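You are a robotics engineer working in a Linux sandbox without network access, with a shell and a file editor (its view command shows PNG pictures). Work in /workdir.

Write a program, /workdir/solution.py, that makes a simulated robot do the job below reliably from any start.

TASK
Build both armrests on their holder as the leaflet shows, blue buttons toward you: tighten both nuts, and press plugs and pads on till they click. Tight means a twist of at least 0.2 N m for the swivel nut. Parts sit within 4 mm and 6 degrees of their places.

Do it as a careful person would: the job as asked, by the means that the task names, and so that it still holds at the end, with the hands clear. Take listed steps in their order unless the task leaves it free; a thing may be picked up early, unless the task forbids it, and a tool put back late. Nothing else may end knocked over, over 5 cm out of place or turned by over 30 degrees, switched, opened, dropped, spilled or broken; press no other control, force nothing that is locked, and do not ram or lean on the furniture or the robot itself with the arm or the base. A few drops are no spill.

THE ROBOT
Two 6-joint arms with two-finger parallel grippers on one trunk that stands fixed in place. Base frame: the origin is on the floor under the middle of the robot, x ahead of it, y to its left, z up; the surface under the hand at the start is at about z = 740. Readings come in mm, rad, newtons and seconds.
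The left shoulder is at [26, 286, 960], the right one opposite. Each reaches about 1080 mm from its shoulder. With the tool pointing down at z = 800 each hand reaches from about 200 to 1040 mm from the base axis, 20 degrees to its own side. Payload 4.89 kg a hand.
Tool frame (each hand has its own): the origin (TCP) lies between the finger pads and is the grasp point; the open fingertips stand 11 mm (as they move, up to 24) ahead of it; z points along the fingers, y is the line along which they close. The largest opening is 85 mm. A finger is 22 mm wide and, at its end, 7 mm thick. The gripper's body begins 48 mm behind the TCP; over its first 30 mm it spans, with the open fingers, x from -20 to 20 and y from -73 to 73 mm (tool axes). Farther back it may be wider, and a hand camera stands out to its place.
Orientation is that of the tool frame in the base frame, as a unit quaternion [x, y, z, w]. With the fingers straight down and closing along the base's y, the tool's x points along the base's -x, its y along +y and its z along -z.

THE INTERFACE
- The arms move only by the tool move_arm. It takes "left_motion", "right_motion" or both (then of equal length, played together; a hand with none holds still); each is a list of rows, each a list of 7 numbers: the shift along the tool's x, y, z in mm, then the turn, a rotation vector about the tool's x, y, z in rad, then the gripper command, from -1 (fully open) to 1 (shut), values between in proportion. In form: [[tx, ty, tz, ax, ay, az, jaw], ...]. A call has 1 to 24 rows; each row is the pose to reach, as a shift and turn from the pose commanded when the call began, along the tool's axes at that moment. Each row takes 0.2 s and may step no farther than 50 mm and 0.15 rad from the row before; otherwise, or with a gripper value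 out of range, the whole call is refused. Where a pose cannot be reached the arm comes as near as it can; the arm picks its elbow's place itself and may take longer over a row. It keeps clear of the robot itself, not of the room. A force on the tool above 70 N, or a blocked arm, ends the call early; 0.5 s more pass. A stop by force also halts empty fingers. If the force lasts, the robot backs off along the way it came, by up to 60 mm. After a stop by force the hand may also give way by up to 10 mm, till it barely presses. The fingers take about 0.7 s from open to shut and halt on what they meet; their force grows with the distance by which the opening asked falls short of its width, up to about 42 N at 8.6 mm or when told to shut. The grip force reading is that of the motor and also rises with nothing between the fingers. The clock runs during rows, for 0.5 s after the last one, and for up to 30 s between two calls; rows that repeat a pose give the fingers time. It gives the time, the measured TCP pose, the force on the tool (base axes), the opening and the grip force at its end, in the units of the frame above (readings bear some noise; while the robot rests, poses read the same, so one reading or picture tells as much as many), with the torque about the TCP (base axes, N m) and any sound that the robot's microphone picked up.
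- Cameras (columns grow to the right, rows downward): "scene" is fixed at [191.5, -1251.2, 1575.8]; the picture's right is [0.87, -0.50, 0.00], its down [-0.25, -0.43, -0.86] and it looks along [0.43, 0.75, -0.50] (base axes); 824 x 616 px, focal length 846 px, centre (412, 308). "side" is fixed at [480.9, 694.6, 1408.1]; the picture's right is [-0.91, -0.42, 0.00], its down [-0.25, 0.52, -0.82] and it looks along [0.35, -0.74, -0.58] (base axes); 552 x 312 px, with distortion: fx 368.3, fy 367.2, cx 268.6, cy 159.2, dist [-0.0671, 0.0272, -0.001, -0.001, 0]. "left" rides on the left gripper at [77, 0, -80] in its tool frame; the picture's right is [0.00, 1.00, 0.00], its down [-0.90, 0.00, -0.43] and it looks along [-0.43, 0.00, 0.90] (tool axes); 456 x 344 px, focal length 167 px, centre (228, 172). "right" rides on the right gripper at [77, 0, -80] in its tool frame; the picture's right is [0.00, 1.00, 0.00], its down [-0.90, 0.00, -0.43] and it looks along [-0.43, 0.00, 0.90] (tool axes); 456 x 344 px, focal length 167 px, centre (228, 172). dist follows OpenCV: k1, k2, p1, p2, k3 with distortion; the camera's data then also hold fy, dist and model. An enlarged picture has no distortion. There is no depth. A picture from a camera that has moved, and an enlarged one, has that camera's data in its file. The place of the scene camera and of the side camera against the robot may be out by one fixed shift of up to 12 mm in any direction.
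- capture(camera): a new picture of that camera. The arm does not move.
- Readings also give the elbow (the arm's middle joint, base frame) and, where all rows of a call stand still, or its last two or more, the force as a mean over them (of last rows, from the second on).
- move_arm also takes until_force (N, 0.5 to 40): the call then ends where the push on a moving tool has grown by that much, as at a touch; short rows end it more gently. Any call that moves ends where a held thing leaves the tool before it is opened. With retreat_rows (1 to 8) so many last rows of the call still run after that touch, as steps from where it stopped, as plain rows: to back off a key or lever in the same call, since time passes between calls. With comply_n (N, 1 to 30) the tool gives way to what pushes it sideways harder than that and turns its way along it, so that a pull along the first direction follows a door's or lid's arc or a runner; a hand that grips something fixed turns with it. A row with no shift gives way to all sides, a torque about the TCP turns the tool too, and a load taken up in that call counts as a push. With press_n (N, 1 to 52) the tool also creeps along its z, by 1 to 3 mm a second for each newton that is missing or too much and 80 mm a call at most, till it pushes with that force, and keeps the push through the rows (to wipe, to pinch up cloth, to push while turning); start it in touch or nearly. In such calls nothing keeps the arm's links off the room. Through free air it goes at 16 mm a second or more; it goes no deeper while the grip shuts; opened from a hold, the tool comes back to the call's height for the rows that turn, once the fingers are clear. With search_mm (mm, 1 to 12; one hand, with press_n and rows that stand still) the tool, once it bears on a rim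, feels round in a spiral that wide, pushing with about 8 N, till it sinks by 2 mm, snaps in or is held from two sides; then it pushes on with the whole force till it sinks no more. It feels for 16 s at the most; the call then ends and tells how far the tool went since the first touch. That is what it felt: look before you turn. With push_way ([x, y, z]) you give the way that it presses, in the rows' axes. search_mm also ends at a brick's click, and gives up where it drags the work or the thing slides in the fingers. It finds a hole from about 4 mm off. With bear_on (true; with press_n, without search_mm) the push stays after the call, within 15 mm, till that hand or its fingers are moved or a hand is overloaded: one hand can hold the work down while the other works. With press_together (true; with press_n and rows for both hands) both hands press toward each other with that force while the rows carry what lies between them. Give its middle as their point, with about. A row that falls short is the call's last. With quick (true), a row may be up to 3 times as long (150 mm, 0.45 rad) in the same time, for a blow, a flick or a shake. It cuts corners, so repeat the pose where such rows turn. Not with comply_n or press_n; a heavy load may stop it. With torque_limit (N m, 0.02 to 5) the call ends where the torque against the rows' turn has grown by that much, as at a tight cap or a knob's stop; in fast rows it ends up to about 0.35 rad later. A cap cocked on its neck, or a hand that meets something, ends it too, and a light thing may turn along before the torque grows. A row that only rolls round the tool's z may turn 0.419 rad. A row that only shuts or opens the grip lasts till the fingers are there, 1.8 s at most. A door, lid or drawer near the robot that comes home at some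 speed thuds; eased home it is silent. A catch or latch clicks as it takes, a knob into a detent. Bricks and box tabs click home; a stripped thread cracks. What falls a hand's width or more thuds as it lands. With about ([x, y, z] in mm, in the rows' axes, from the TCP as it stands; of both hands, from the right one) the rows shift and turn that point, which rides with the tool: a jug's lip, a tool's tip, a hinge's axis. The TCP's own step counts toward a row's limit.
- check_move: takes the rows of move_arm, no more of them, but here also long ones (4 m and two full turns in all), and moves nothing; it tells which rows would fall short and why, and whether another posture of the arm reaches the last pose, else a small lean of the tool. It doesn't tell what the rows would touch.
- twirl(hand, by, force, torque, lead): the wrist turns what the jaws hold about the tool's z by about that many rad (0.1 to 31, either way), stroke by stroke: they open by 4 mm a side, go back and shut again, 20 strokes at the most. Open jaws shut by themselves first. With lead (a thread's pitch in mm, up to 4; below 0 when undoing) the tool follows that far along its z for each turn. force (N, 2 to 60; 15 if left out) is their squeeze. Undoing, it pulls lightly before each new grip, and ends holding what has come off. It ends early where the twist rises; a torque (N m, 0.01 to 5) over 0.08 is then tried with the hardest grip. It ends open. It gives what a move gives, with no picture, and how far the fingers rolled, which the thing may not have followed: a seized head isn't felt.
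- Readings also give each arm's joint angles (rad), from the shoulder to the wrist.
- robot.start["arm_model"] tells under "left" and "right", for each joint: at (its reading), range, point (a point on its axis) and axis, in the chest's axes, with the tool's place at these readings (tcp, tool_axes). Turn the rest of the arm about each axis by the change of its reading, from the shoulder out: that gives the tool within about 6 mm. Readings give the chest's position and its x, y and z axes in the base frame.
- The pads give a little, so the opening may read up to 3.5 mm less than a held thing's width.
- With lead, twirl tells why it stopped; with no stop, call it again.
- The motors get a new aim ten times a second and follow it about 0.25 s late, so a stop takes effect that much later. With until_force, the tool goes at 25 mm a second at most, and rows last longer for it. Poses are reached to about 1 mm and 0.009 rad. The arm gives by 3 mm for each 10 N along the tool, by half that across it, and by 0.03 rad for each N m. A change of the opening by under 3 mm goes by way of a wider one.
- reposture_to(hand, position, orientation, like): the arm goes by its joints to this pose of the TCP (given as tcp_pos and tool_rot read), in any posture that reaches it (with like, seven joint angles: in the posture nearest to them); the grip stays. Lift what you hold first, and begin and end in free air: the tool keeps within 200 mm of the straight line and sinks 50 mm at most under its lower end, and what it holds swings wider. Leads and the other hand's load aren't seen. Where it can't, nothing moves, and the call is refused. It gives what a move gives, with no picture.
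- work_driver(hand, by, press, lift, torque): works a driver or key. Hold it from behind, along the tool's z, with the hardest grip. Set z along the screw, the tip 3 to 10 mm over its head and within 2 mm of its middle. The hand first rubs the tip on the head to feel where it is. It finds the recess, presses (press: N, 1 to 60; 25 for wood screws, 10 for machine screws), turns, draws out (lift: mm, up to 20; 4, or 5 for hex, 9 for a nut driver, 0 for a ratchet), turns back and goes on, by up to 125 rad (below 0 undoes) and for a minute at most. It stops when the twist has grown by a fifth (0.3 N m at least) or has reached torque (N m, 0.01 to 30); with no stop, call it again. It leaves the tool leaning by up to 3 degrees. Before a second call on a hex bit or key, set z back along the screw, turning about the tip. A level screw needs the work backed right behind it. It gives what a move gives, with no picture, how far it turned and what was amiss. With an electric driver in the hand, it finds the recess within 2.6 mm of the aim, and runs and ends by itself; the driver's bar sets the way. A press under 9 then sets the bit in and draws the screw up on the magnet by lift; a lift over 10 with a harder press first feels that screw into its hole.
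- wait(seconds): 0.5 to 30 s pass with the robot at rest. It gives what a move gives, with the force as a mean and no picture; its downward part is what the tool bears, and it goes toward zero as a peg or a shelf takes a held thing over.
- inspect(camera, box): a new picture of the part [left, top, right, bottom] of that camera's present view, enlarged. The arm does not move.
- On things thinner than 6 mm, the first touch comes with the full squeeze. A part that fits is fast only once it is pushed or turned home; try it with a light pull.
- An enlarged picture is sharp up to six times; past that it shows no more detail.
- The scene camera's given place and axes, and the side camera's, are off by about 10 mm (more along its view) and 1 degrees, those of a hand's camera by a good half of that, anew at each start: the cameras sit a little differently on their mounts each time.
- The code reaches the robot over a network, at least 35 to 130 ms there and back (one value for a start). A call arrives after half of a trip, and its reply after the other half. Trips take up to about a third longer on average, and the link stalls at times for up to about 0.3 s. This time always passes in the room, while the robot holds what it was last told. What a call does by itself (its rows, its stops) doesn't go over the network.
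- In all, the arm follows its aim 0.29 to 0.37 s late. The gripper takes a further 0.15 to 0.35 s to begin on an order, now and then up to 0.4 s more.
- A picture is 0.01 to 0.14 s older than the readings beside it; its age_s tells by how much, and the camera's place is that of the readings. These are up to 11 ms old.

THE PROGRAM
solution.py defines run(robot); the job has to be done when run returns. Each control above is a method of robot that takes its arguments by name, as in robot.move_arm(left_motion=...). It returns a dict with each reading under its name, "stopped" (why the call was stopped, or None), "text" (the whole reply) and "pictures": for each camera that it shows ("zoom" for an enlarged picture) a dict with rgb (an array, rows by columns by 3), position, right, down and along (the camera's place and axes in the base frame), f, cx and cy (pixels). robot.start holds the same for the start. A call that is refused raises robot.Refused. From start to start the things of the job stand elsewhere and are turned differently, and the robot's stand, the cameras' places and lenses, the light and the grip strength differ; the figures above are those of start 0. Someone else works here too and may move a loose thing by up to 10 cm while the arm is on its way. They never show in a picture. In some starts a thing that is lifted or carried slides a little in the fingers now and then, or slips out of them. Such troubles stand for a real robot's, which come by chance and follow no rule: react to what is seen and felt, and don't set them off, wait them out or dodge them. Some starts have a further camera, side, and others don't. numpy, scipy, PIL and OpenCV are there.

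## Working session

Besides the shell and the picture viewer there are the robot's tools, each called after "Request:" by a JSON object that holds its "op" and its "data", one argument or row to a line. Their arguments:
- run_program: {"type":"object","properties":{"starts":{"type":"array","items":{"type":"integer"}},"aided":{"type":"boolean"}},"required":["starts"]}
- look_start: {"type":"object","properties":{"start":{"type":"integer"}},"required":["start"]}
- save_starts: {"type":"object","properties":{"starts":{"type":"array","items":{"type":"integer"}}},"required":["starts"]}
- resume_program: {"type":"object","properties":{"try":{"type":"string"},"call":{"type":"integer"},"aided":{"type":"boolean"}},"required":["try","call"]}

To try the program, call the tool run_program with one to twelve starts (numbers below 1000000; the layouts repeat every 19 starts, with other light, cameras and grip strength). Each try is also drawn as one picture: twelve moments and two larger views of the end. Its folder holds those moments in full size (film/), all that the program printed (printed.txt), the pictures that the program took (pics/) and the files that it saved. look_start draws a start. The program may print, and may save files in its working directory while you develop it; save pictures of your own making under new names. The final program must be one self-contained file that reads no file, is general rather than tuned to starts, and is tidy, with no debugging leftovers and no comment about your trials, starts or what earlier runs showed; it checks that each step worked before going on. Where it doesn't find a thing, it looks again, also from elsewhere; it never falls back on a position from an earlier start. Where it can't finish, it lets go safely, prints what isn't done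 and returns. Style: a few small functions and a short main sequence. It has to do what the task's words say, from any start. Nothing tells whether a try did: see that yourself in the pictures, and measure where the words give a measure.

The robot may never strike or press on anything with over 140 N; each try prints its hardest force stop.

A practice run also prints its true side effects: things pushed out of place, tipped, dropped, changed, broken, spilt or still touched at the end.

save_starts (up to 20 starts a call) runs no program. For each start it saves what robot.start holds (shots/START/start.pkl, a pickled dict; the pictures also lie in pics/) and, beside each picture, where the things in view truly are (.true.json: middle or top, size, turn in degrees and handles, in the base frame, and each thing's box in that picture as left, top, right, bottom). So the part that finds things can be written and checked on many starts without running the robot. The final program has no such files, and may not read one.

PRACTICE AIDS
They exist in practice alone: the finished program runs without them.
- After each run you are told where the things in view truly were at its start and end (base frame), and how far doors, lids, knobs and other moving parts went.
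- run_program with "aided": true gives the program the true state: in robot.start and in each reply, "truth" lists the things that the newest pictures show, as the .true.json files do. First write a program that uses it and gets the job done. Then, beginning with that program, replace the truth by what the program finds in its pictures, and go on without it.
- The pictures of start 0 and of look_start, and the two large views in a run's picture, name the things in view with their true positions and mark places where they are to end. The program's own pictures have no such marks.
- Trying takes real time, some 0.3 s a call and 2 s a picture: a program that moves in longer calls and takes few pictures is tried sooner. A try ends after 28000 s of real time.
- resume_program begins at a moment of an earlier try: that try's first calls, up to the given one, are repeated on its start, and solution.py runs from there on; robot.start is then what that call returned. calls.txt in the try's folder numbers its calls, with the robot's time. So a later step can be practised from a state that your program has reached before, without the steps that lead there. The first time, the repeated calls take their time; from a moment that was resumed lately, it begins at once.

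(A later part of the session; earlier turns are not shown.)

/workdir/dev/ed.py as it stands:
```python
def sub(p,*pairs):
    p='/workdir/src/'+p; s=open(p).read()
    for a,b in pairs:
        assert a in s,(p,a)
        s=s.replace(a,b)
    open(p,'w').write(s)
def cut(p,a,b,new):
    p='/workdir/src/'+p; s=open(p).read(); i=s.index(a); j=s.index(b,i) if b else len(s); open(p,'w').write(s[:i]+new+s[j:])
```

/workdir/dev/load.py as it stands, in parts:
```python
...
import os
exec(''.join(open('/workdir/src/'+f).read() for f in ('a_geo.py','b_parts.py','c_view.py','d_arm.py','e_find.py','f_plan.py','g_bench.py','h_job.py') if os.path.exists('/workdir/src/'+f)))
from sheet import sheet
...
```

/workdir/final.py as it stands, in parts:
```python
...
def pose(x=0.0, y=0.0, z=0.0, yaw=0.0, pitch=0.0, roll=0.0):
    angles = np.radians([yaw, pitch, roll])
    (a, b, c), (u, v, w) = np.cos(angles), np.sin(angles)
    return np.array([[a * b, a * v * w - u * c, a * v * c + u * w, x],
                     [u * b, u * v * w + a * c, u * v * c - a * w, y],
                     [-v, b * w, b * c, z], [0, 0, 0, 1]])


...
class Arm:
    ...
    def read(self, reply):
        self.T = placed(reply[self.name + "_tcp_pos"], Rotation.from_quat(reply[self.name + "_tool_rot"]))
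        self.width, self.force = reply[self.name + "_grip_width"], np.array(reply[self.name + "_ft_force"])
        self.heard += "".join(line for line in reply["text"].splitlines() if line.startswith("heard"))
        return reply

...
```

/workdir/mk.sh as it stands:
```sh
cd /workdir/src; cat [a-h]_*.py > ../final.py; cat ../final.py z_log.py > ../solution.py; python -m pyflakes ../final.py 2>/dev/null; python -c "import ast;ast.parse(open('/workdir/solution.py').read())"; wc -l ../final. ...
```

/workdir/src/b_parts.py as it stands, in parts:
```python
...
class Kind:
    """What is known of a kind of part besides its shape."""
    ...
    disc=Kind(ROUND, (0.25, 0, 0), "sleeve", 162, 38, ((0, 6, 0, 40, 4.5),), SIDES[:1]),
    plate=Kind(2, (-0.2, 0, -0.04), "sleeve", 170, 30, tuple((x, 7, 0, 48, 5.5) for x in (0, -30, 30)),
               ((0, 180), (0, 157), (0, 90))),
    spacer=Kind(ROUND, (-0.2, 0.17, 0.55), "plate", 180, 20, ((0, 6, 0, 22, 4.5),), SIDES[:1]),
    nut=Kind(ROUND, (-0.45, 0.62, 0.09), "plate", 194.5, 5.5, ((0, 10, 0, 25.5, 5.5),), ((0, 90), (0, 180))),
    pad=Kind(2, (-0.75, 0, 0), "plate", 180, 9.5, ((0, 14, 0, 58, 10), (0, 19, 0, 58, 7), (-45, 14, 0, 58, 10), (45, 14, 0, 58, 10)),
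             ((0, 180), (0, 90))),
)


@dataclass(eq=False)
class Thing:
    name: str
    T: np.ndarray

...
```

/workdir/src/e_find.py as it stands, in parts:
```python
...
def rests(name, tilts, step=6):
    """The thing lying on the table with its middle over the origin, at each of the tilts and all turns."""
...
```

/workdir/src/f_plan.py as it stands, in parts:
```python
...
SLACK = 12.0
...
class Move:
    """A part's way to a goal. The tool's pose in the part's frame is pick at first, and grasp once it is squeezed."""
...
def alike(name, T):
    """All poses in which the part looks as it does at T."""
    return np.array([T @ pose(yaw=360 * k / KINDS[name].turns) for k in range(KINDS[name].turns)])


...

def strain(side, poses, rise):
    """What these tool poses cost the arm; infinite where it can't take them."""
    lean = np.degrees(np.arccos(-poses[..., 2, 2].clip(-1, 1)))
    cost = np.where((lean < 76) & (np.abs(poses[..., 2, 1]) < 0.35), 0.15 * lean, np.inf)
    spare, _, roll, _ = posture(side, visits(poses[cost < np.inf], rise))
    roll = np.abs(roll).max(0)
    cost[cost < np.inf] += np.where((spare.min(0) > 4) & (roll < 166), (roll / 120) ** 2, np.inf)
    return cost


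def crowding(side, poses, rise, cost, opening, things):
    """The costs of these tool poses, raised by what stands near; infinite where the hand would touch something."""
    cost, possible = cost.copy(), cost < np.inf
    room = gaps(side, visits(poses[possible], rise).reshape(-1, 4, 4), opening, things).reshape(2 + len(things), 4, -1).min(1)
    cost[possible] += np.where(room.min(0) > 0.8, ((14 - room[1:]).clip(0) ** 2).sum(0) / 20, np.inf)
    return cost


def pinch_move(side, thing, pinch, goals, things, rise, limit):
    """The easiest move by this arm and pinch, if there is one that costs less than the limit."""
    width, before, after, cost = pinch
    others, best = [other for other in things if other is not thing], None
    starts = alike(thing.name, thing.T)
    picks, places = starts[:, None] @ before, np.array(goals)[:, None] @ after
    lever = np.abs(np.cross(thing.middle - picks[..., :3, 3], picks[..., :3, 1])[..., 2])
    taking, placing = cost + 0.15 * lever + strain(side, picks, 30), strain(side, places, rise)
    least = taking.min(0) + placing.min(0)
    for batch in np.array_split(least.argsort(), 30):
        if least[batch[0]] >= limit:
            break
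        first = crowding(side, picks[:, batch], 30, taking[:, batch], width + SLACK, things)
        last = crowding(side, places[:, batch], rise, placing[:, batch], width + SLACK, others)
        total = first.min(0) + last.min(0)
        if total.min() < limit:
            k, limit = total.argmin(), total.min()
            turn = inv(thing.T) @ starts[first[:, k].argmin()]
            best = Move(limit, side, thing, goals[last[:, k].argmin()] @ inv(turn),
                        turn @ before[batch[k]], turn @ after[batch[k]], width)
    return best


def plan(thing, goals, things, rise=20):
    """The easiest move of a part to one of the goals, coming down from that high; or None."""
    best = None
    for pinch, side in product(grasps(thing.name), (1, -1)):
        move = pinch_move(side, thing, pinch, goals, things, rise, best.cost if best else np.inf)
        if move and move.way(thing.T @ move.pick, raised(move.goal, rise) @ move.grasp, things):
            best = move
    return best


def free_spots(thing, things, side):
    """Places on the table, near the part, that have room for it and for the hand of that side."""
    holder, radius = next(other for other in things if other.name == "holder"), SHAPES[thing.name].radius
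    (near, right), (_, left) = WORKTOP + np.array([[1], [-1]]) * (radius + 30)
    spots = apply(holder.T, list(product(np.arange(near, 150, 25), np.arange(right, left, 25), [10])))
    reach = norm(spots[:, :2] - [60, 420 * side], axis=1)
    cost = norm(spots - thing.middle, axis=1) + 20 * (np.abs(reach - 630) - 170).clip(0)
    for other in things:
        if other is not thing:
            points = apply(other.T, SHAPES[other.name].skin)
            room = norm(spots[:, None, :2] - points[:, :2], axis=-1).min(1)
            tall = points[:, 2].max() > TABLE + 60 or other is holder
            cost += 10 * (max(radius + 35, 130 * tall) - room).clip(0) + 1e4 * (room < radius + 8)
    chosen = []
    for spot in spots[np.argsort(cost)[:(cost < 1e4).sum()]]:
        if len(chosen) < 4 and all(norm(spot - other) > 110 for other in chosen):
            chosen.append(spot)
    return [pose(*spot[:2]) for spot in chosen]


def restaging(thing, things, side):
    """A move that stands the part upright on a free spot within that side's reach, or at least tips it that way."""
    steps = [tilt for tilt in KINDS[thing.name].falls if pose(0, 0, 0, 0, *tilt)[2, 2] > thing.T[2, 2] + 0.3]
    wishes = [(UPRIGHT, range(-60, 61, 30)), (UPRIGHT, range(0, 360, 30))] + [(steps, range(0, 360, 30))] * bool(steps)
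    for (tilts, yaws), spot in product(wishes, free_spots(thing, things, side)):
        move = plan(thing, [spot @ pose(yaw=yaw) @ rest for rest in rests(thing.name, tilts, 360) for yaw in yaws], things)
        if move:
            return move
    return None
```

```bash
cd /workdir; python - <<'EOF'
exec(open('dev/ed.py').read())
cut('b_parts.py','    plate=Kind','    spacer=Kind','''    plate=Kind(2, (-0.2, 0, -0.04), "sleeve", 170, 30,
               (*((x, 7, 0, 48, 5.5) for x in (0, -30, 30)), *((x, 14.5, 90, 10, 4) for x in (-60, 60))),
               ((0, 180), (0, 157), (0, 90))),
''')
cut('b_parts.py','    pad=Kind',')\n\n\n@dataclass(eq','''    pad=Kind(2, (-0.75, 0, 0), "plate", 180, 9.5,
             tuple((x, z, 0, 58, depth) for x in (0, -40, 40) for z, depth in ((14, 10), (21, 7))), ((0, 180), (0, 90))),
''')
cut('f_plan.py',"def pinch_move","def plan(",'''def pinch_move(side, thing, pinch, goals, things, rise, limit):
    """The easiest move by this arm and pinch, if there is one that costs less than the limit."""
    width, before, after, cost = pinch
    others, best = [other for other in things if other is not thing], None
    starts, distance = alike(thing.name, thing.T), norm(goals[:, :3, 3] - thing.middle, axis=1, keepdims=True)
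    picks, places = starts[:, None] @ before, goals[:, None] @ after
    lever = np.abs(np.cross(thing.middle - picks[..., :3, 3], picks[..., :3, 1])[..., 2])
    taking = strain(side, picks, 30, cost + 0.15 * lever)
    placing = strain(side, places, rise, np.where(taking.min(0) < limit, 0.01 * (distance - distance.min()), np.inf))
    least = taking.min(0) + placing.min(0)
    for batch in np.array_split(least.argsort(), 30):
        if least[batch[0]] >= limit:
            break
        first = crowding(side, picks[:, batch], 30, taking[:, batch], width + SLACK, things)
        hopeful = np.where(first.min(0) + placing[:, batch] < limit, placing[:, batch], np.inf)
        last = crowding(side, places[:, batch], rise, hopeful, width + SLACK, others)
        total = first.min(0) + last.min(0)
        if total.min() < limit:
            k, limit = total.argmin(), total.min()
            turn = inv(thing.T) @ starts[first[:, k].argmin()]
            best = Move(limit, side, thing, goals[last[:, k].argmin()] @ inv(turn),
                        turn @ before[batch[k]], turn @ after[batch[k]], width)
    return best


''')
sub('f_plan.py',('''def strain(side, poses, rise):
    """What these tool poses cost the arm; infinite where it can't take them."""''','''def strain(side, poses, rise, cost):
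    """The costs of these tool poses, raised by how awkward they are; infinite where the arm can't take them."""'''),
("< 0.35), 0.15 * lean, np.inf)","< 0.35), cost + 0.15 * lean, np.inf)"),
("pinch, goals, things, rise, best.cost","pinch, np.array(goals), things, rise, best.cost"),
('''    for (tilts, yaws), spot in product(wishes, free_spots(thing, things, side)):
        move = plan(thing, [spot @ pose(yaw=yaw) @ rest for rest in rests(thing.name, tilts, 360) for yaw in yaws], things)
        if move:
            return move
    return None
''','''    spots = free_spots(thing, things, side)
    moves = (plan(thing, [spot @ pose(yaw=yaw) @ rest for spot, yaw, rest in product(spots, yaws, rests(thing.name, tilts, 360))], things)
             for tilts, yaws in wishes if spots)
    return next(filter(None, moves), None)
'''),("len(chosen) < 4","len(chosen) < 3"))
sub('f_plan.py',(".reshape(2 + len(things), 4, -1).min(1)",".reshape(2 + len(things), 4, -1).min(1)"))
EOF
export OMP_NUM_THREADS=1 OPENBLAS_NUM_THREADS=1; (timeout 570 python dev/plan2.py 3 0 1 2 4 5 6 7 8 9 > /tmp/p1.txt 2>&1 &) ; timeout 570 python dev/plan2.py 16 11 17 18 10 12 13 14 15 > /tmp/p2.txt 2>&1; cat /tmp/p1.txt /tmp/p2.txt
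```

```text
3  >latc11(w16 L0/0)[711. 211.] >pad28(w58 L10/10)[578. -72.] >slee15(w46 L30/30)[ 756. -544.] 46s
0  >pad5(w58 L0/0)[ 554. -197.] slee19(w8 L0/0) xdis plat23(w48 L5/5) 53s
1  >pad11(w58 L0/0)[ 653. -496.] >pad11(w58 L0/0)[529. 479.] xlat 50s
2  >pad11(w58 L0/0)[ 478. -174.] >pad8(w58 L0/0)[477.   1.] xcol >plat24(w48 L20/20)[794. 120.] xpad 63s
4  >pad5(w58 L0/0)[ 479. -397.] xcol xcol >disc16(w40 L20/20)[ 841. -359.] xdis 51s
5  >latc14(w16 L20/20)[ 763. -313.] >spac7(w22 L5/5)[707. 207.] >nut27(w26 L30/30)[ 610. -166.] >pad12(w58 L0/0)[ 555. -421.] xcol latc23(w16 L10/10) >spac16(w22 L10/10)[ 858. -368.] xnut 81s
6  >latc17(w16 L5/5)[ 561. -139.] >pad7(w58 L0/0)[528. 478.] coll21(w58 L10/10) xplu xplu >disc16(w40 L20/20)[ 840. -410.] 48s
7  >spac19(w22 L20/20)[857. 356.] pad20(w58 L5/5) 45s
8  >spac6(w22 L0/0)[ 557. -170.] >nut5(w26 L0/0)[ 660. -317.] >pad5(w58 L0/0)[479. -48.] xcol xplu >slee12(w46 L20/20)[ 834. -544.] xdis xspa 75s
16  >colu17(w20 L30/30)[ 819. -593.] >colu13(w20 L20/20)[567. 182.] >plat21(w10 L0/0)[496. -55.] >spac7(w22 L0/0)[ 607. -119.] pad22(w58 L10/10) 62s
11  >latc14(w16 L0/0)[ 762. -314.] >spac6(w22 L0/0)[ 657. -169.] >pad27(w58 L40/40)[ 855. -547.] >pad9(w58 L5/5)[627. 328.] >slee21(w46 L30/30)[ 857. -369.] >slee37(w8 L60/60)[855. 381.] 59s
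17  >latc16(w16 L5/5)[ 586. -263.] >spac12(w22 L0/0)[557.   7.] >pad8(w58 L0/0)[855. 428.] xcol xplu >slee24(w8 L20/20)[657. 256.] xlat xspa 72s
18  >colu29(w40 L30/30)[ 787. -632.] >spac6(w22 L0/0)[ 558. -221.] >pad11(w58 L0/0)[ 483. -599.] xcol xplu xlat xnut xpad 68s
10  >latc18(w16 L0/0)[562.  86.] >pad5(w58 L0/0)[528. 478.] xcol plug20(w23 L30/30) xlat xlat 43s
12  >coll13(w34 L20/20)[651. -49.] >latc16(w16 L5/5)[662. 112.] >pad11(w58 L0/0)[729. 254.] >slee16(w46 L30/30)[ 706. -368.] >spac19(w22 L20/20)[ 856. -393.] 42s
```

```bash
cd /workdir; tail -2 /tmp/p1.txt | cut -c1-220; tail -3 /tmp/p2.txt | cut -c1-220; pkill -f plan2.py; bash mk.sh; cat src/h_job.py | sed -n 1,30p
```

```text
7  >spac19(w22 L20/20)[857. 356.] pad20(w58 L5/5) 45s
8  >spac6(w22 L0/0)[ 557. -170.] >nut5(w26 L0/0)[ 660. -317.] >pad5(w58 L0/0)[479. -48.] xcol xplu >slee12(w46 L20/20)[ 834. -544.] xdis xspa 75s
18  >colu29(w40 L30/30)[ 787. -632.] >spac6(w22 L0/0)[ 558. -221.] >pad11(w58 L0/0)[ 483. -599.] xcol xplu xlat xnut xpad 68s
10  >latc18(w16 L0/0)[562.  86.] >pad5(w58 L0/0)[528. 478.] xcol plug20(w23 L30/30) xlat xlat 43s
12  >coll13(w34 L20/20)[651. -49.] >latc16(w16 L5/5)[662. 112.] >pad11(w58 L0/0)[729. 254.] >slee16(w46 L30/30)[ 706. -368.] >spac19(w22 L20/20)[ 856. -393.] 42s
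1200 ../final.py


# ---------------------------------------------------------------- handling parts

PECKS = [[(0, 0), (0, 0), (1.5, 0), (-1.5, 0)], [(0, 0), (0, 1.5), (0, -1.5), (2.5, 0), (-2.5, 0)],
         [(0, 0), (1.6, 1.6), (-1.6, 1.6), (-1.6, -1.6), (1.6, -1.6)]]
CLICKING = "plug", "pad"


def close_view(arm, name, T):
    return arm.view(apply(T, SHAPES[name].middle), max(45, 1.1 * SHAPES[name].radius + 12))


def lower(arm, goal, step, force):
    """Goes down to the goal or till the tool touches, and gives the height that is left."""
    arm.go(raised(goal, -2), step, until_force=force)
    return arm.T[2, 3] - goal[2, 3]


def line_up(arm, goal, point):
    """Repeats a move till the point, given in the tool's frame, is right over its aim."""
    for _ in range(5):
        if not arm.go(goal, 10) or norm((apply(arm.T, point) - apply(goal, point))[:2]) < 0.6:
            return


def holds(arm, move):
    return arm.opening == 0 and -5 < arm.width - move.width < 3
```

Request:
{"op": "run_program", "data": {
  "starts": [19,21],
  "aided": true
}}

```text
start 19: the program ran to its end; ended at 1549 s after 553 calls; force stops 0; side effects: none; picture: runs/018_start19/film.png
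truly, at the start (base frame, mm): armrest column middle [1041.0, 284.0, 796.0], turned 158.0 degrees; guide collar middle [864.0, 236.0, 748.0], turned 62.0 degrees; armrest sleeve middle [854.0, 348.0, 821.0], turned 2.0 degrees; swivel latch middle [719.0, 41.0, 753.0], turned 51.0 degrees; swivel disc middle [661.0, -25.0, 744.0], turned 126.0 degrees; swivel plate middle [948.0, 107.0, 749.0], turned -91.0 degrees; brass spacer middle [710.0, 232.0, 744.0], turned -167.0 degrees; armrest column middle [1006.0, -613.0, 796.0], turned 54.0 degrees; guide collar middle [745.0, -409.0, 748.0], turned 68.0 degrees; armrest sleeve middle [856.0, -696.0, 821.0], turned 54.0 degrees; swivel latch middle [929.0, -498.0, 753.0], turned 110.0 degrees; swivel disc middle [839.0, -464.0, 744.0], turned -144.0 degrees; swivel plate middle [895.0, -370.0, 749.0], turned 103.0 degrees; brass spacer middle [682.0, -309.0, 744.0], turned 3.0 degrees; glide plug middle [630.0, 202.0, 750.0], turned -161.0 degrees; swivel nut middle [772.0, 282.0, 747.0], turned -164.0 degrees
truly, at the end (base frame, mm): armrest column middle [801.0, -91.0, 808.0], turned 88.0 degrees; guide collar middle [802.0, -65.0, 770.0], turned -93.0 degrees; armrest sleeve middle [802.0, -65.0, 859.0], turned -89.0 degrees; swivel latch middle [766.0, -65.0, 904.0], turned 91.0 degrees; swivel disc middle [802.0, -64.0, 906.0], turned 135.0 degrees; swivel plate middle [802.0, -64.0, 919.0], turned -91.0 degrees; brass spacer middle [802.0, -64.0, 924.0], turned 171.0 degrees; armrest column middle [799.0, -228.0, 808.0], turned -92.0 degrees; guide collar middle [798.0, -254.0, 770.0], turned 87.0 degrees; armrest sleeve middle [798.0, -254.0, 859.0], turned -89.0 degrees; swivel latch middle [761.0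, -255.0, 903.0], turned 91.0 degrees; swivel disc middle [798.0, -254.0, 906.0], turned -120.0 degrees; swivel plate middle [798.0, -254.0, 919.0], turned 90.0 degrees; brass spacer middle [798.0, -254.0, 924.0], turned 44.0 degrees; glide plug middle [802.0, -65.0, 866.0], turned -91.0 degrees; swivel nut middle [802.0, -65.0, 935.0], turned 124.0 degrees

start 21: the program ran to its end; ended at 1643 s after 623 calls; force stops 0; side effects: none; picture: runs/018_start21/film.png
truly, at the start (base frame, mm): armrest column middle [545.0, 158.0, 796.0], turned -8.0 degrees; guide collar middle [663.0, 1.0, 748.0], turned 114.0 degrees; armrest sleeve middle [975.0, 290.0, 821.0], turned -12.0 degrees; swivel latch middle [746.0, 275.0, 753.0], turned 81.0 degrees; swivel disc middle [896.0, 188.0, 744.0], turned -142.0 degrees; swivel plate middle [1027.0, 101.0, 749.0], turned -98.0 degrees; brass spacer middle [864.0, 276.0, 744.0], turned -71.0 degrees; armrest column middle [1008.0, -478.0, 796.0], turned -104.0 degrees; guide collar middle [644.0, -231.0, 748.0], turned -96.0 degrees; armrest sleeve middle [648.0, -628.0, 821.0], turned 21.0 degrees; swivel latch middle [567.0, -402.0, 753.0], turned -27.0 degrees; swivel disc middle [604.0, -491.0, 744.0], turned -51.0 degrees; swivel plate middle [846.0, -444.0, 749.0], turned -85.0 degrees; brass spacer middle [647.0, -387.0, 744.0], turned -138.0 degrees; glide plug middle [789.0, 109.0, 750.0], turned 47.0 degrees; swivel nut middle [517.0, 248.0, 747.0], turned -133.0 degrees
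truly, at the end (base frame, mm): armrest column middle [751.0, -91.0, 808.0], turned 88.0 degrees; guide collar middle [752.0, -64.0, 770.0], turned 87.0 degrees; armrest sleeve middle [752.0, -64.0, 859.0], turned -91.0 degrees; swivel latch middle [715.0, -64.0, 903.0], turned 89.0 degrees; swivel disc middle [752.0, -64.0, 906.0], turned -163.0 degrees; swivel plate middle [752.0, -64.0, 919.0], turned -90.0 degrees; brass spacer middle [752.0, -64.0, 924.0], turned -68.0 degrees; armrest column middle [749.0, -229.0, 808.0], turned -92.0 degrees; guide collar middle [748.0, -255.0, 770.0], turned -92.0 degrees; armrest sleeve middle [748.0, -255.0, 859.0], turned -90.0 degrees; swivel disc middle [749.0, -255.0, 906.0], turned -26.0 degrees; swivel plate middle [748.0, -255.0, 919.0], turned -90.0 degrees; glide plug middle [752.0, -65.0, 866.0], turned 89.0 degrees; swivel nut middle [752.0, -64.0, 935.0], turned -154.0 degrees; armrest pad middle [752.0, -64.0, 936.0], turned 90.0 degrees; glide plug middle [748.0, -255.0, 866.0], turned 88.0 degrees
648 Looking again: the latch is not in the fingers.
```

```bash
cd /workdir; ls runs/018_start19; cut -c1-175 runs/018_start19/log.txt | head -150
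```

```text
calls.txt
film
film.png
log.txt
pics
printed.txt
solution.py
views.pkl
22#11 cal right [ 799.7 -159.9  739.7    0.1] 0.53 [ 4.8  1.8  4.1  0.2 -0.5  0.2]
44#21 cal left [ 800.3 -159.4  739.7    0.1] 0.46 [ 0.1  1.  -5.2 -0.2 -0.3  0.1]
95#54 stock 9 15 missing [] ['holder', 'leaflet']
95#54 == column -1 cpu 43
95#54 restage pad arm-1 cost 5 w58 L0/0 from [ 910.2 -177.3  739.7  112.6    0.     0. ] to [ 553.7 -196.4  739.7 -180. ]
134#57   close 24 [-1.6 -0.8  0.   0. ] 0.62
142#60   took w 58.1 22.3
149#63   held 25 [ 0.2 -0.1  0.9  0.1  0.3  0. ]
153#65     lower -0.7 [1.3 0.2] F [-0.3 -1.2  1.6] 
156#67 put_on column arm-1 cost 14 w20 L20/20 from [1020.3 -590.7  739.7  -35.4    0.     0. ] to [ 800.1 -254.6  751.7 -179.9]
164#70   close 26 [ 1.2 -0.4  0.   0.2] 0.54
171#73   took w 20.0 22.4
179#76   held 27 [ 1.1 -0.6 -1.7  0.3 -0.4 -0. ]
185#79     lower -2.0 [ 0.2 -0.3] F [-0.7 -0.7 -3.5] 
185#79   enter True [0. 0.] at [ 0.1 -0.5  6.  -0.   0.  -0.1] F [-0.7 -0.7 -3.5]
187#80     lower 2.4 [-0.  -0.4] F [ 0.  -0.9 -2. ] stop
199#86   seen 28 column [-0.4 -0.4 -1.4 -0.1] 0.43 [ 800.5 -254.2  750.3  180. ]
199#86   seen 28 column [-0.2 -0.5  0.  -0.1] 0.4 [ 800.3 -254.1  751.7 -180. ]
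199#86 == column 1 cpu 74
199#86 put_on column arm1 cost 20 w40 L20/20 from [1016.2  294.4  739.7   68.8    0.     0. ] to [799.9 -64.6 751.7   0.1]
210#89   close 30 [-0.5 -0.1  0.  -1. ] 0.25
218#92   took w 42.1 22.9
225#95   held 31 [-3.  -0.3  2.6 -0.1  1.6 -0.3]
231#99     lower -2.4 [0.5 0.4] F [ 0.6  0.2 -3.9] 
231#99   enter True [0. 0.] at [ 0.7  0.5  5.6 -0.2 -0.1  0.1] F [ 0.6  0.2 -3.9]
232#100     lower -0.9 [0.4 0.2] F [-0.3 -0.9  0.4] 
246#106   seen 32 column [ 0.8 -0.4 -0.9  0.3] 0.42 [800.6 -65.  750.8   0.3]
246#106   seen 32 column [ 0.7 -0.3  0.   0. ] 0.4 [800.6 -64.9 751.7   0.1]
246#106 == collar -1 cpu 77
246#106 put_on collar arm-1 cost 8 w34 L0/0 from [ 744.1 -408.2  739.7  158.1    0.     0. ] to [ 800.3 -254.1  795.7 -180. ]
258#111   close 34 [-0.5  0.5  0.   0.3] 0.37
266#114   took w 34.2 22.7
270#116   held 35 [-2.1 -0.6  3.1 -0.6 -1.  -1.1]
276#120     lower 3.7 [0.3 0.2] F [-0.3 -0.1  0.2] stop
277#121   enter False [0. 0.] at [-0.  -0.6 71.3  0.   0.  -0.1] F [ 0.1  0.3 -1.1]
281#124     lower 3.3 [ 0.4 -0.1] F [-0.4  0.2  1.1] stop
282#125   enter False [0. 0.] at [ 0.4 -0.1 71.5  0.   0.  -0.1] F [-1.   0.5  0.1]
288#129     lower -2.6 [-0.6  0.2] F [-0.7 -0.9 -1.1] 
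288#129   enter True [1.5 0. ] at [ 1.   0.1 59.4 -0.5 -0.2 -0.1] F [-0.7 -0.9 -1.1]
292#130     lower -2.5 [ 0.1 -0.2] F [-0.6 -3.9  0.9] 
305#136   seen 36 collar [ 1.1 -0.3 -1.4 -0.4] 0.26 [ 799.2 -253.9  760.3  179.6]
305#136   seen 36 column [ 1.   0.2  0.  -0.7] 0.37 [ 799.3 -254.4  751.7  179.3]
305#136 == collar 1 cpu 79
305#136 put_on collar arm1 cost 14 w34 L5/5 from [863.8 236.7 739.7 151.2   0.    0. ] to [800.6 -64.9 795.7   0.1]
316#140   close 38 [-0.   1.   0.   0.6] 0.36
325#143   took w 34.1 23.5
334#146   held 39 [ 0.7 -0.3  0.   0.   0.5 -0.1]
339#149     lower -1.6 [0.3 0. ] F [-0.2  0.5 -0.2] 
339#149   enter True [0. 0.] at [ 0.2  0.2 60.4  0.4  0.   0.3] F [-0.2  0.5 -0.2]
344#150     lower -2.1 [ 0.3 -0.9] F [-0.5  0.3 -0.3] 
361#157   seen 40 collar [-0.6 -0.8  0.6  0.5] 0.25 [800.  -65.8 762.3   0.5]
361#157   seen 40 column [-1.  -0.2  0.   1.1] 0.4 [799.7 -65.1 751.7   1.1]
361#157 == plug -1 cpu 82
361#157 put_on plug arm-1 cost 8 w23 L0/0 from [ 707.7 -128.3  739.7   24.1    0.     0. ] to [ 799.3 -254.4  853.7   -0.7]
372#161   close 42 [-0.1 -0.4  0.  -0.3] 0.38
380#164   took w 22.8 23.0
385#166   held 43 [-0.3 -0.   0.6 -0.1  0.6 -0.2]
392#171     lower 1.5 [-0.2  0.1] F [-0.7  0.2 -1.2] stop
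394#172     right [ 798.6 -254.4  888.1] w 22.8  ['heard: snap'] 
394#172     press 25 True [ 798.6 -254.4  888.1] F [-5.3 -1.6 24.3]
394#172   enter True [0. 0.] at [ 0.5 -0.1 -0.1  0.  -0.4 -0.1] F [-5.3 -1.6 24.3]
407#178   seen 44 plug [ 0.6 -0.2 -0.  -0. ] 0.28 [ 799.8 -254.6  853.7   -0.8]
407#178   seen 44 plug [ 0.6 -0.2  0.  -0. ] 0.28 [ 799.8 -254.6  853.7   -0.8]
407#178 == plug 1 cpu 84
407#178 put_on plug arm1 cost 8 w23 L0/0 from [630.3 202.7 739.7 108.3   0.    0. ] to [ 799.7  -65.1  853.7 -178.9]
415#181   close 46 [-0.4  0.7  0.   1.2] 0.38
422#184   took w 22.6 22.7
428#187   held 47 [-0.4 -0.1 -0.4 -0.2  0.9 -0.1]
434#191     lower 5.4 [ 0.4 -0.5] F [-0.8 -0.8  1.2] stop
437#192     left [798.5 -65.2 889.4] w 22.6  ['heard: snap'] 
437#192     press 25 True [798.5 -65.2 889.4] F [-6.5  3.4 23.4]
437#192   enter True [0. 0.] at [-0.  -0.3  1.6 -0.  -0.3 -0.2] F [-6.5  3.4 23.4]
448#198   seen 48 plug [-0.7  0.2  0.3 -0.1] 0.3 [ 800.4  -65.3  854.  -178.9]
448#198   seen 48 plug [-0.8  0.2  0.  -0.2] 0.29 [ 800.5  -65.3  853.7 -179.1]
448#198 == sleeve -1 cpu 85
448#198 put_on sleeve arm-1 cost 19 w8 L0/0 from [ 855.5 -695.7  739.7  144.     0.     0. ] to [ 799.8 -254.6  777.7   -0.8]
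460#202   close 50 [-0.6  0.2  0.  -0.1] 0.55
468#205   took w 7.6 22.8
475#208   held 51 [-0.2 -0.1  0.5 -0.1 -0.4  0.3]
484#215     lower -1.7 [-0.5  0.1] F [ 0.1  0.1 -2.1] 
484#215   enter True [0. 0.] at [-1.5 -0.6 89.3  0.1  0.3 -0.3] F [ 0.1  0.1 -2.1]
491#217     lower -0.5 [ 0.1 -0.2] F [0.  1.1 1.9] 
506#224   seen 52 sleeve [ 0.4  0.4 -0.7 -0.7] 0.51 [ 800.3 -254.2  777.    -1.4]
506#224   seen 52 sleeve [ 0.4  0.3  0.  -0.7] 0.49 [ 800.2 -254.3  777.7   -1.4]
506#224 == sleeve 1 cpu 89
506#224 put_on sleeve arm1 cost 7 w46 L5/5 from [853.9 348.6 739.7  92.    0.    0. ] to [800.5 -65.3 777.7   0.9]
516#228   close 54 [-0.7 -0.3  0.   0.1] 0.57
525#231   took w 45.7 22.8
532#234   held 55 [-0.  -0.3  0.1  0.3 -0.   0.2]
537#237     lower -1.2 [-1.4  0.1] F [ 1.   0.4 -2. ] 
537#237   enter True [0. 0.] at [-1.1  0.1 89.8 -0.1 -0.2 -0. ] F [ 1.   0.4 -2. ]
544#239     lower -0.0 [-0.6  0.1] F [ 0.2 -0.8  2. ] 
554#245   seen 56 sleeve [-0.4  0.8 -0.1 -0. ] 0.49 [800.1 -64.5 777.6   0.9]
554#245   seen 56 sleeve [-0.4  0.9  0.   0. ] 0.49 [800.1 -64.4 777.7   1. ]
554#245 == latch -1 cpu 91
554#245 put_on latch arm-1 cost 11 w16 L0/0 from [ 928.  -497.6  739.7   19.8    0.     0. ] to [ 763.2 -253.3  892.7   -1.4]
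568#250   close 58 [ 0.6 -0.6  0.   0.5] 0.39
575#253   took w 16.1 23.1
582#256   held 59 [-0.5 -0.   1.2  0.2  0.3 -0.2]
590#262     lower -1.8 [-0.3 -1. ] F [-0.3  0.4 -0.1] 
590#262   enter True [0. 0.] at [-0.4 -0.8  1.2 -0.1  0.1  0.3] F [-0.3  0.4 -0.1]
602#268   seen 60 latch [ 0.2  0.6 -0.6  0. ] 0.46 [ 763.4 -252.8  888.6   -1.4]
602#268   seen 60 sleeve [-0.2 -0.   0.  -0.3] 0.4 [ 800.  -254.3  777.7   -1.7]
602#268 == latch 1 cpu 93
602#268 put_on latch arm1 cost 11 w16 L0/0 from [718.7  41.3 739.7  52.9   0.    0. ] to [763.1 -65.1 892.7  91. ]
612#271   close 62 [-0.2 -0.1  0.  -1. ] 0.38
619#274   took w 16.0 22.9
626#277   held 63 [-0.4 -0.1  0.5 -0.1  0.3  0.1]
632#282     lower 3.7 [-0.   0.4] F [ 0.8  0.7 -0.7] stop
633#283   enter False [0. 0.] at [ 0.2  0.1 12.8  0.1 -0.1  0.1] F [-0.6  0.5 -0.5]
640#288     lower -1.7 [-0.2  1.6] F [-0.2 -0.9  0.7] 
640#288   enter True [0. 0.] at [-0.3  1.8  1.3  0.1  0.2  0.4] F [-0.2 -0.9  0.7]
650#294   seen 64 latch [ 0.6  0.3  0.1 -0.1] 0.42 [762.7 -64.5 889.3  90.9]
650#294   seen 64 sleeve [-0.4  0.2  0.  -0.8] 0.42 [799.7 -64.3 777.7   0.2]
650#294 == disc -1 cpu 95
650#294 put_on disc arm-1 cost 10 w40 L0/0 from [ 838.6 -463.   739.7    6.     0.     0. ] to [ 800.  -254.3  901.7   28.3]
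663#299   close 66 [ 0.8 -0.5  0.   0. ] 0.46
671#302   took w 40.3 22.9
677#305   held 67 [-0.2 -0.1  0.8 -0.   0.   0. ]
685#311     lower -1.8 [-0.4  0.8] F [ 0.7 -0.3  0.1] 
685#311   enter True [0. 0.] at [-0.3  0.9 30.2  0.4 -0.1  0.3] F [ 0.7 -0.3  0.1]
688#312     lower -0.8 [-0.2  0.5] F [-1.2 -0.9  2.4] 
700#318   seen 68 disc [-0.   0.6 -1.2  0. ] 0.58 [ 799.7 -253.8  900.5   28.3]
700#318   seen 68 sleeve [ 0.  -0.2  0.  -0.2] 0.36 [ 800.  -254.5  777.7   -1.9]
700#318 == disc 1 cpu 98
700#318 put_on disc arm-1 cost 10 w40 L0/0 from [660.5 -25.  739.7   6.    0.    0. ] to [799.7 -64.3 901.7  15.2]
707#320   close 70 [ 0.1 -0.3  0.   0. ] 0.51
715#323   took w 40.0 22.7
720#325   held 71 [ 0.2 -0.   0.6  0.   0.1 -0.1]
725#328     lower -1.5 [0.5 0.3] F [-0.4  0.6 -0.4] 
725#328   enter True [0. 0.] at [ 0.6  0.3 30.5  0.1 -0.1  0. ] F [-0.4  0.6 -0.4]
728#329     lower -0.7 [0.4 0.4] F [ 0.3 -1.4  2.1] 
747#337   seen 72 disc [ 0.6  0.  -0.2  0. ] 0.56 [800.2 -64.1 901.5  15.2]
747#337   seen 72 sleeve [ 0.2 -0.5  0.   0.3] 0.4 [799.9 -64.8 777.7   0.5]
747#337 == plate -1 cpu 102
747#337 put_on plate arm-1 cost 8 w48 L0/0 from [ 894.2 -368.8  739.7   12.6    0.     0. ] to [ 800.  -254.5  909.7   -1.9]
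759#342   close 74 [ 0.5 -0.9  0.   0.3] 0.38
767#345   took w 48.0 22.4
774#348   held 75 [-0.3  0.   0.4  0.4  0.5  0.1]
781#353     lower -2.5 [0.4 0.1] F [ 0.5  0.4 -0.9] 
781#353   enter True [0. 0.] at [ 0.5  0.2 21.5 -0.4 -0.4  0.2] F [ 0.5  0.4 -0.9]
783#354     lower -0.2 [-0.4 -0.6] F [-0.2 -1.1  4.2] 
796#360   seen 76 plate [-0.6 -0.3 -0.7 -0.2] 0.49 [ 799.4 -254.7  909.    -2.1]
796#360   seen 76 plate [-0.7 -0.4  0.  -0.3] 0.47 [ 799.3 -254.8  909.7   -2.2]
796#360 == plate 1 cpu 104
796#360 put_on plate arm1 cost 23 w48 L5/5 from [948.5 108.4 739.7  -1.    0.    0. ] to [799.9 -64.8 909.7   0.5]
808#365   close 78 [-0.1 -1.1  0.  -0.1] 0.48
816#368   took w 48.0 22.7
822#371   held 79 [ 0.8 -0.2  0.1 -0.2 -0.1 -0.8]
829#375     lower -2.2 [0.  0.4] F [-0.5 -0.9 -1.3] 
```

View /workdir/runs/018_start21/film.png

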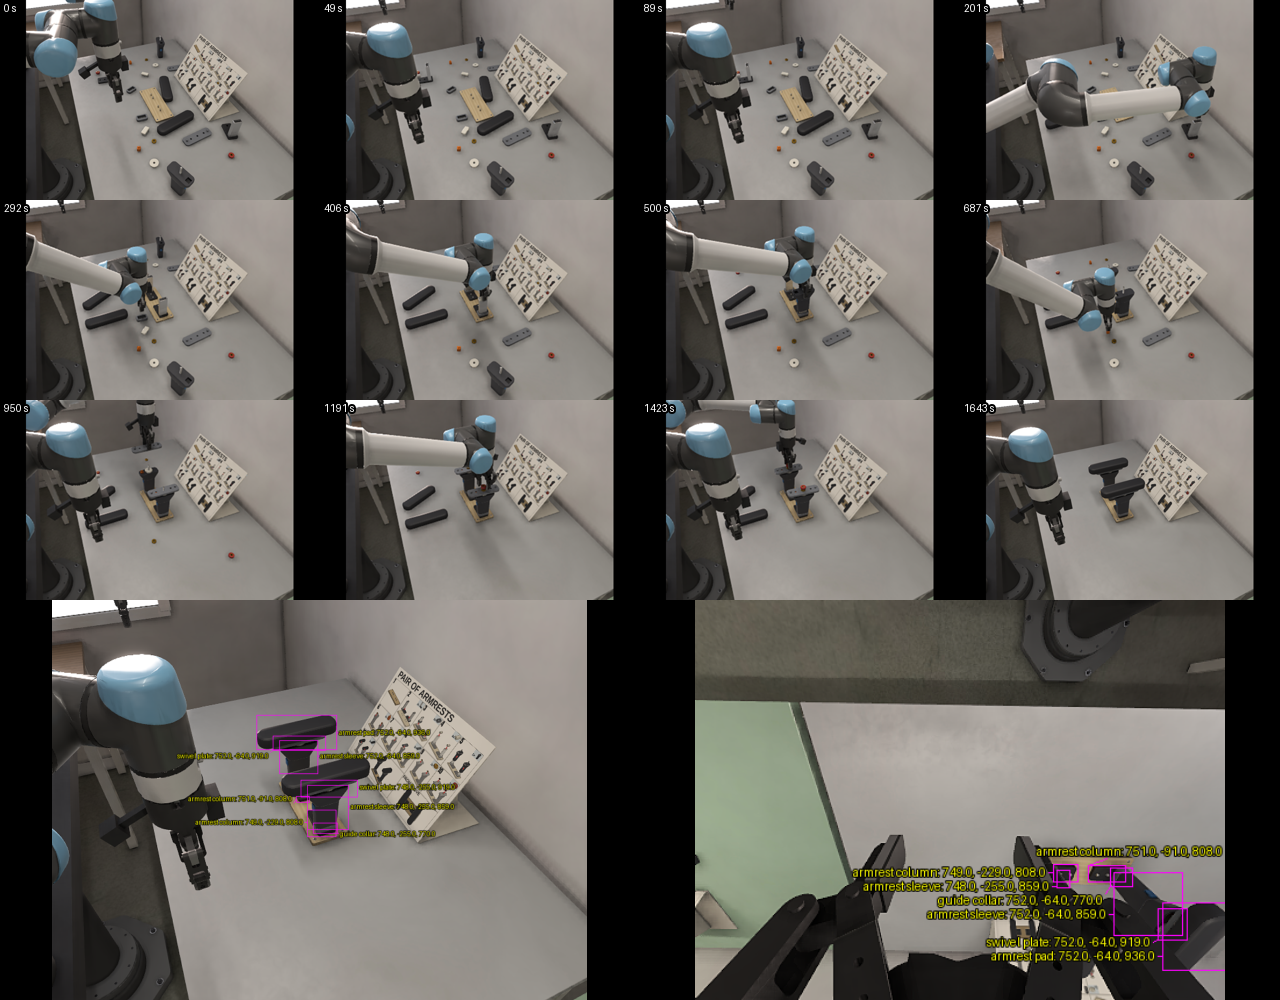

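```bash
cd /workdir; ls -l --time-style=full-iso runs/018_start19 runs/018_start21 solution.py | cut -c24-; ls -l --time-style=full-iso runs/018_start19/pics | sed -n '2p;$p' | cut -c24-; cut -c1-175 runs/018_start19/log.txt | tail -n +151 | grep -v 'close\|took\|  lower'; grep -A22 '^6[0-9][0-9]#.*put_on latch' runs/018_start21/log.txt | head -30 | cut -c1-220
```

```text
t 60511 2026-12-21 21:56:49.608913682 +0000 solution.py



t    11418 1970-01-01 00:00:00.000000000 +0000 calls.txt
t     4096 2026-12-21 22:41:14.045005510 +0000 film
t  1234771 1970-01-01 00:00:00.000000000 +0000 film.png
t    15131 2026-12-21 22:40:17.505003561 +0000 log.txt
t    12288 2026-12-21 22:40:13.880729230 +0000 pics
t        1 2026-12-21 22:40:17.589003564 +0000 printed.txt
t    60511 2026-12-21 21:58:41.063592275 +0000 solution.py
t 51838594 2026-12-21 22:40:17.589003564 +0000 views.pkl



t    12928 1970-01-01 00:00:00.000000000 +0000 calls.txt
t     4096 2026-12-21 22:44:36.189012476 +0000 film
t  1208651 1970-01-01 00:00:00.000000000 +0000 film.png
t    16889 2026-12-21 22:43:39.573010525 +0000 log.txt
t    12288 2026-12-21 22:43:34.028756923 +0000 pics
t       52 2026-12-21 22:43:39.705010530 +0000 printed.txt
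t    60511 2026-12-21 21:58:42.207341839 +0000 solution.py
t 58435560 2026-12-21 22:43:39.705010530 +0000 views.pkl
t    191 1970-01-01 00:00:00.000000000 +0000 000_left.json
t 185233 1970-01-01 00:00:00.000000000 +0000 608_zoom.png
829#375   enter True [0. 0.] at [ 0.   0.3 21.8  0.1  0.1 -0.2] F [-0.5 -0.9 -1.3]
842#382   seen 80 plate [ 0.1  1.   0.2 -0. ] 0.47 [800.1 -63.8 909.9   0.4]
842#382   seen 80 plate [ 0.2  1.   0.  -0. ] 0.47 [800.1 -63.8 909.7   0.4]
842#382 == spacer -1 cpu 106
842#382 put_on spacer arm-1 cost 13 w22 L0/0 from [ 682.  -309.   739.7    6.     0.     0. ] to [ 799.3 -254.8  919.7   42.8]
873#392   held 83 [-0.5  0.1  0.9  0.   1.1 -0. ]
882#400   enter False [0. 0.] at [-0.  -0.8 24.2 -0.1 -0.2 -0.1] F [0.2 0.  0. ]
886#403   enter False [0. 0.] at [-0.6 -1.3 24.   0.3  0.3  0.1] F [-0.3  0.  -0.5]
890#405   enter True [1.5 0. ] at [ 1.5  0.1 11.3 -0.1 -0.2 -0.1] F [-0.3  0.2 -0.3]
903#412   seen 84 spacer [ 1.1 -0.8 -0.6  0. ] 0.4 [ 800.6 -254.6  919.1   42.8]
903#412   seen 84 plate [ 0.  -0.1  0.  -0. ] 0.42 [ 799.3 -255.   909.7   -2.2]
903#412 == spacer 1 cpu 114
903#412 put_on spacer arm-1 cost 15 w22 L5/5 from [710.1 232.6 739.7   6.    0.    0. ] to [800.1 -63.8 919.7 -14.6]
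925#420   held 87 [-0.6 -0.2  0.9  0.   0.2 -0.1]
930#423   enter True [0. 0.] at [-0.4  0.1 12.4  0.1 -0.2 -0.3] F [-0.4  0.7 -0.2]
950#432   seen 88 spacer [-0.4 -0.1  0.5  0. ] 0.48 [799.7 -63.8 920.2 -14.6]
950#432   seen 88 plate [-0.   0.   0.  -0.1] 0.45 [800.1 -63.8 909.7   0.4]
950#432 == nut -1 cpu 119
950#432 put_on nut arm-1 cost 9 w25.5 L5/5 from [ 761.  -332.6  739.7    6.     0.     0. ] to [ 799.3 -255.   934.2  -17.2]
981#443   held 91 [-0.9  0.1  0.8  0.1 -0.1  0.2]
991#451   enter False [0. 0.] at [ 0.3 -0.1  9.3 -0.1  0.  -0.1] F [-0.1  0.5 -0.6]
994#453   enter True [0. 0.] at [ 0.4  0.2  0.2 -0.1  0.  -0.1] F [-0.4 -0.3  2.3]
1005#459   seen 92 nut [-0.1  0.   0.  -0. ] 0.46 [ 799.2 -254.9  934.2  -17.2]
1005#459   seen 92 plate [-0.5 -0.3  0.   0. ] 0.43 [ 798.8 -255.2  909.7   -2.2]
1080#464     right [ 798.9 -254.   959.9] w 39.0  ['fingers rolled: 18.326'] 
1142#465     right [ 798.3 -254.1  958.2] w 39.0  ['fingers rolled: 15.708'] 
1187#466     right [ 797.9 -253.8  957. ] w 39.0 the twist at the wrist rose to the torque asked for ['fingers rolled: 4.468'] 
1200#472   seen 94 nut [-0.9  1.  -1.1  0. ] 0.4 [ 797.9 -254.2  926.6   -2.2]
1200#472   seen 94 plate [-1.4  0.6  0.  -4.2] 0.39 [ 797.4 -254.5  909.7   -6.3]
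1200#472 == nut 1 cpu 125
1200#472 put_on nut arm1 cost 7 w25.5 L5/5 from [773.1 282.8 739.7   6.    0.    0. ] to [800.1 -63.8 934.2 -44.6]
1223#481   held 97 [ 0.  -0.3 -0.   0.1 -0.2  0.1]
1228#485   enter False [0. 0.] at [ 0.1 -0.1  8.6  0.1 -0.2  0.1] F [-0.3 -1.  -0.9]
1232#487   enter True [0. 0.] at [-0.6 -0.6  1.   0.1  0.5  0. ] F [ 0.4 -0.6  0. ]
1244#493   seen 98 nut [ 0.7 -1.1  0.8 -0. ] 0.48 [799.8 -65.  935.  -44.6]
1244#493   seen 98 plate [-0.3 -0.5  0.   0.1] 0.45 [799.8 -64.3 909.7   0.5]
1320#498     left [799.8 -64.5 959.4] w 38.9  ['fingers rolled: 18.326'] 
1383#499     left [800.1 -64.6 956.6] w 38.9  ['fingers rolled: 15.708'] 
1428#500     left [800.5 -63.8 956.1] w 38.9 the twist at the wrist rose to the torque asked for ['fingers rolled: 3.997'] 
1441#506   seen 100 nut [ 1.8 -0.5 -0.2 -0. ] 0.44 [801.6 -64.7 927.5   0.5]
1441#506   seen 100 plate [ 1.8  0.1  0.  -8.1] 0.44 [801.5 -64.1 909.7  -7.6]
1441#506 == pad -1 cpu 128
1441#506 put_on pad arm-1 cost 6 w58 L0/0 from [ 553.7 -196.4  739.7 -180.     0.     0. ] to [ 797.4 -254.5  919.7  173.7]
1471#517   held 103 [ 0.1 -0.1  1.1 -0.   0.8 -0. ]
1478#522   enter True [0. 0.] at [-0.2  0.3  1.5 -0.   0.2  0.2] F [ 0.   0.  -2.5]
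1480#523     right [ 797.8 -254.4  943.2] w 58.1  ['heard: snap'] 
1480#523     press 20 True [ 797.8 -254.4  943.2] F [ 0.7  1.2 17.5]
1481#524   square [6.1 0.1 0.1] [-0.14, 0.05, -0.18]
1493#530   seen 104 pad [-0.2 -0.4 -0.4  6.1] 0.67 [ 797.7 -254.2  919.3  179.7]
1493#530   seen 104 plate [0.3 0.2 0.  1.3] 0.05 [ 797.7 -254.4  909.7   -5. ]
1493#530 == pad 1 cpu 131
1493#530 put_on pad arm1 cost 13 w58 L5/5 from [864.8  31.7 739.7   1.7   0.    0. ] to [801.5 -64.1 919.7  -7.6]
1523#541   held 107 [-0.  -0.5  1.8 -0.5  0.5 -0.1]
1528#544   enter True [0. 0.] at [ 0.7 -1.   1.9  0.1  0.1 -0.3] F [-0.2 -1.5  1. ]
1530#545     left [802.6 -64.7 940.9] w 58.3  ['heard: snap'] 
1530#545     press 20 True [802.6 -64.7 940.9] F [-2.3  0.6 17.2]
1532#546   square [7.2 0.  0.1] [-0.05, 0.03, -0.14]
1543#552   seen 108 pad [ 1.3 -0.   0.1  6.7] 0.72 [802.8 -64.3 919.8  -0.9]
1543#552   seen 108 plate [-0.8 -0.4  0.   2.1] 0.07 [800.7 -64.4 909.7  -5.6]
1548#553 end cpu 134
623#300 put_on latch arm-1 cost 11 w16 L0/0 from [ 566.7 -402.   739.7   64.1    0.     0. ] to [ 713.  -255.7  892.7   89.4]
632#303   close 62 [-0.6 -0.1  0.  -1.4] 0.42
640#306   took w 16.0 40.5
644#307     right [ 689.1 -279.1  978. ] w 0.0 stopped in row 16 (right hand): the held thing left the tool; the commanded pose is now the measured one ['heard: thud'] 
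648#309 !! Looking again: the latch is not in the fingers.
676#324   examine 67 latch [ 639.5 -326.3  753.8] [ 639.5 -326.7  738.6   76.1   -0.    -0.4]
676#324 stock 63 4 missing [] ['holder', 'leaflet']
676#324 == latch -1 cpu 108
676#324 put_on latch arm-1 cost 11 w16 L0/0 from [ 639.5 -326.7  738.6   76.1   -0.    -0.4] to [ 713.  -255.7  892.7   89.4]
684#326   close 70 [-0.1 -0.2 -0.   0.4] 0.41
692#329   took w 16.0 40.7
696#331   held 71 [-0.7 -0.6  0.4 -0.2  0.5  0.1]
705#338     lower -3.2 [ 0.  -0.8] F [-0.1  1.5  0. ] 
705#338   enter True [0. 0.] at [ 0.  -1.  -0.2  0.1  0.1 -0.2] F [-0.1  1.5  0. ]
718#344   seen 72 latch [-0.5  0.3 -0.6  0.3] 0.49 [ 712.7 -256.2  888.6   89.7]
718#344   seen 72 sleeve [ 0.  -0.2  0.  -0.2] 0.44 [ 750.  -256.2  777.7   -0.8]
718#344 == latch 1 cpu 113
718#344 put_on latch arm1 cost 11 w16 L0/0 from [745.5 275.4 739.7  82.    0.    0. ] to [713.9 -65.5 892.7  91.4]
726#347   close 74 [-1.3 -0.7  0.  -0.9] 0.37
733#350   took w 16.0 41.0
740#353   held 75 [-0.5 -0.8  1.   0.4  0.2 -0.2]
748#360     lower -1.3 [-0.3 -0.3] F [-0.1 -0.1  0.1] 
748#360   enter True [0. 0.] at [-0.2 -0.3  1.7  0.1 -0.3  0. ] F [-0.1 -0.1  0.1]
749#361     lower -1.7 [-0.3 -0.4] F [0.5 0.1 2.7] 
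760#367   seen 76 latch [ 0.5  1.2  0.4 -0.1] 0.34 [712.7 -65.  889.6  91.3]
760#367   seen 76 sleeve [-0.1 -0.1  0.  -0.9] 0.41 [750.8 -64.7 777.7   0.5]
760#367 == disc -1 cpu 114
760#367 put_on disc arm-1 cost 10 w40 L0/0 from [ 603.7 -491.4  739.7    6.     0.     0. ] to [ 750.  -256.2  901.7   29.2]
774#371   close 78 [-0.1 -0.6  0.   0. ] 0.52
782#374   took w 40.0 40.3
```

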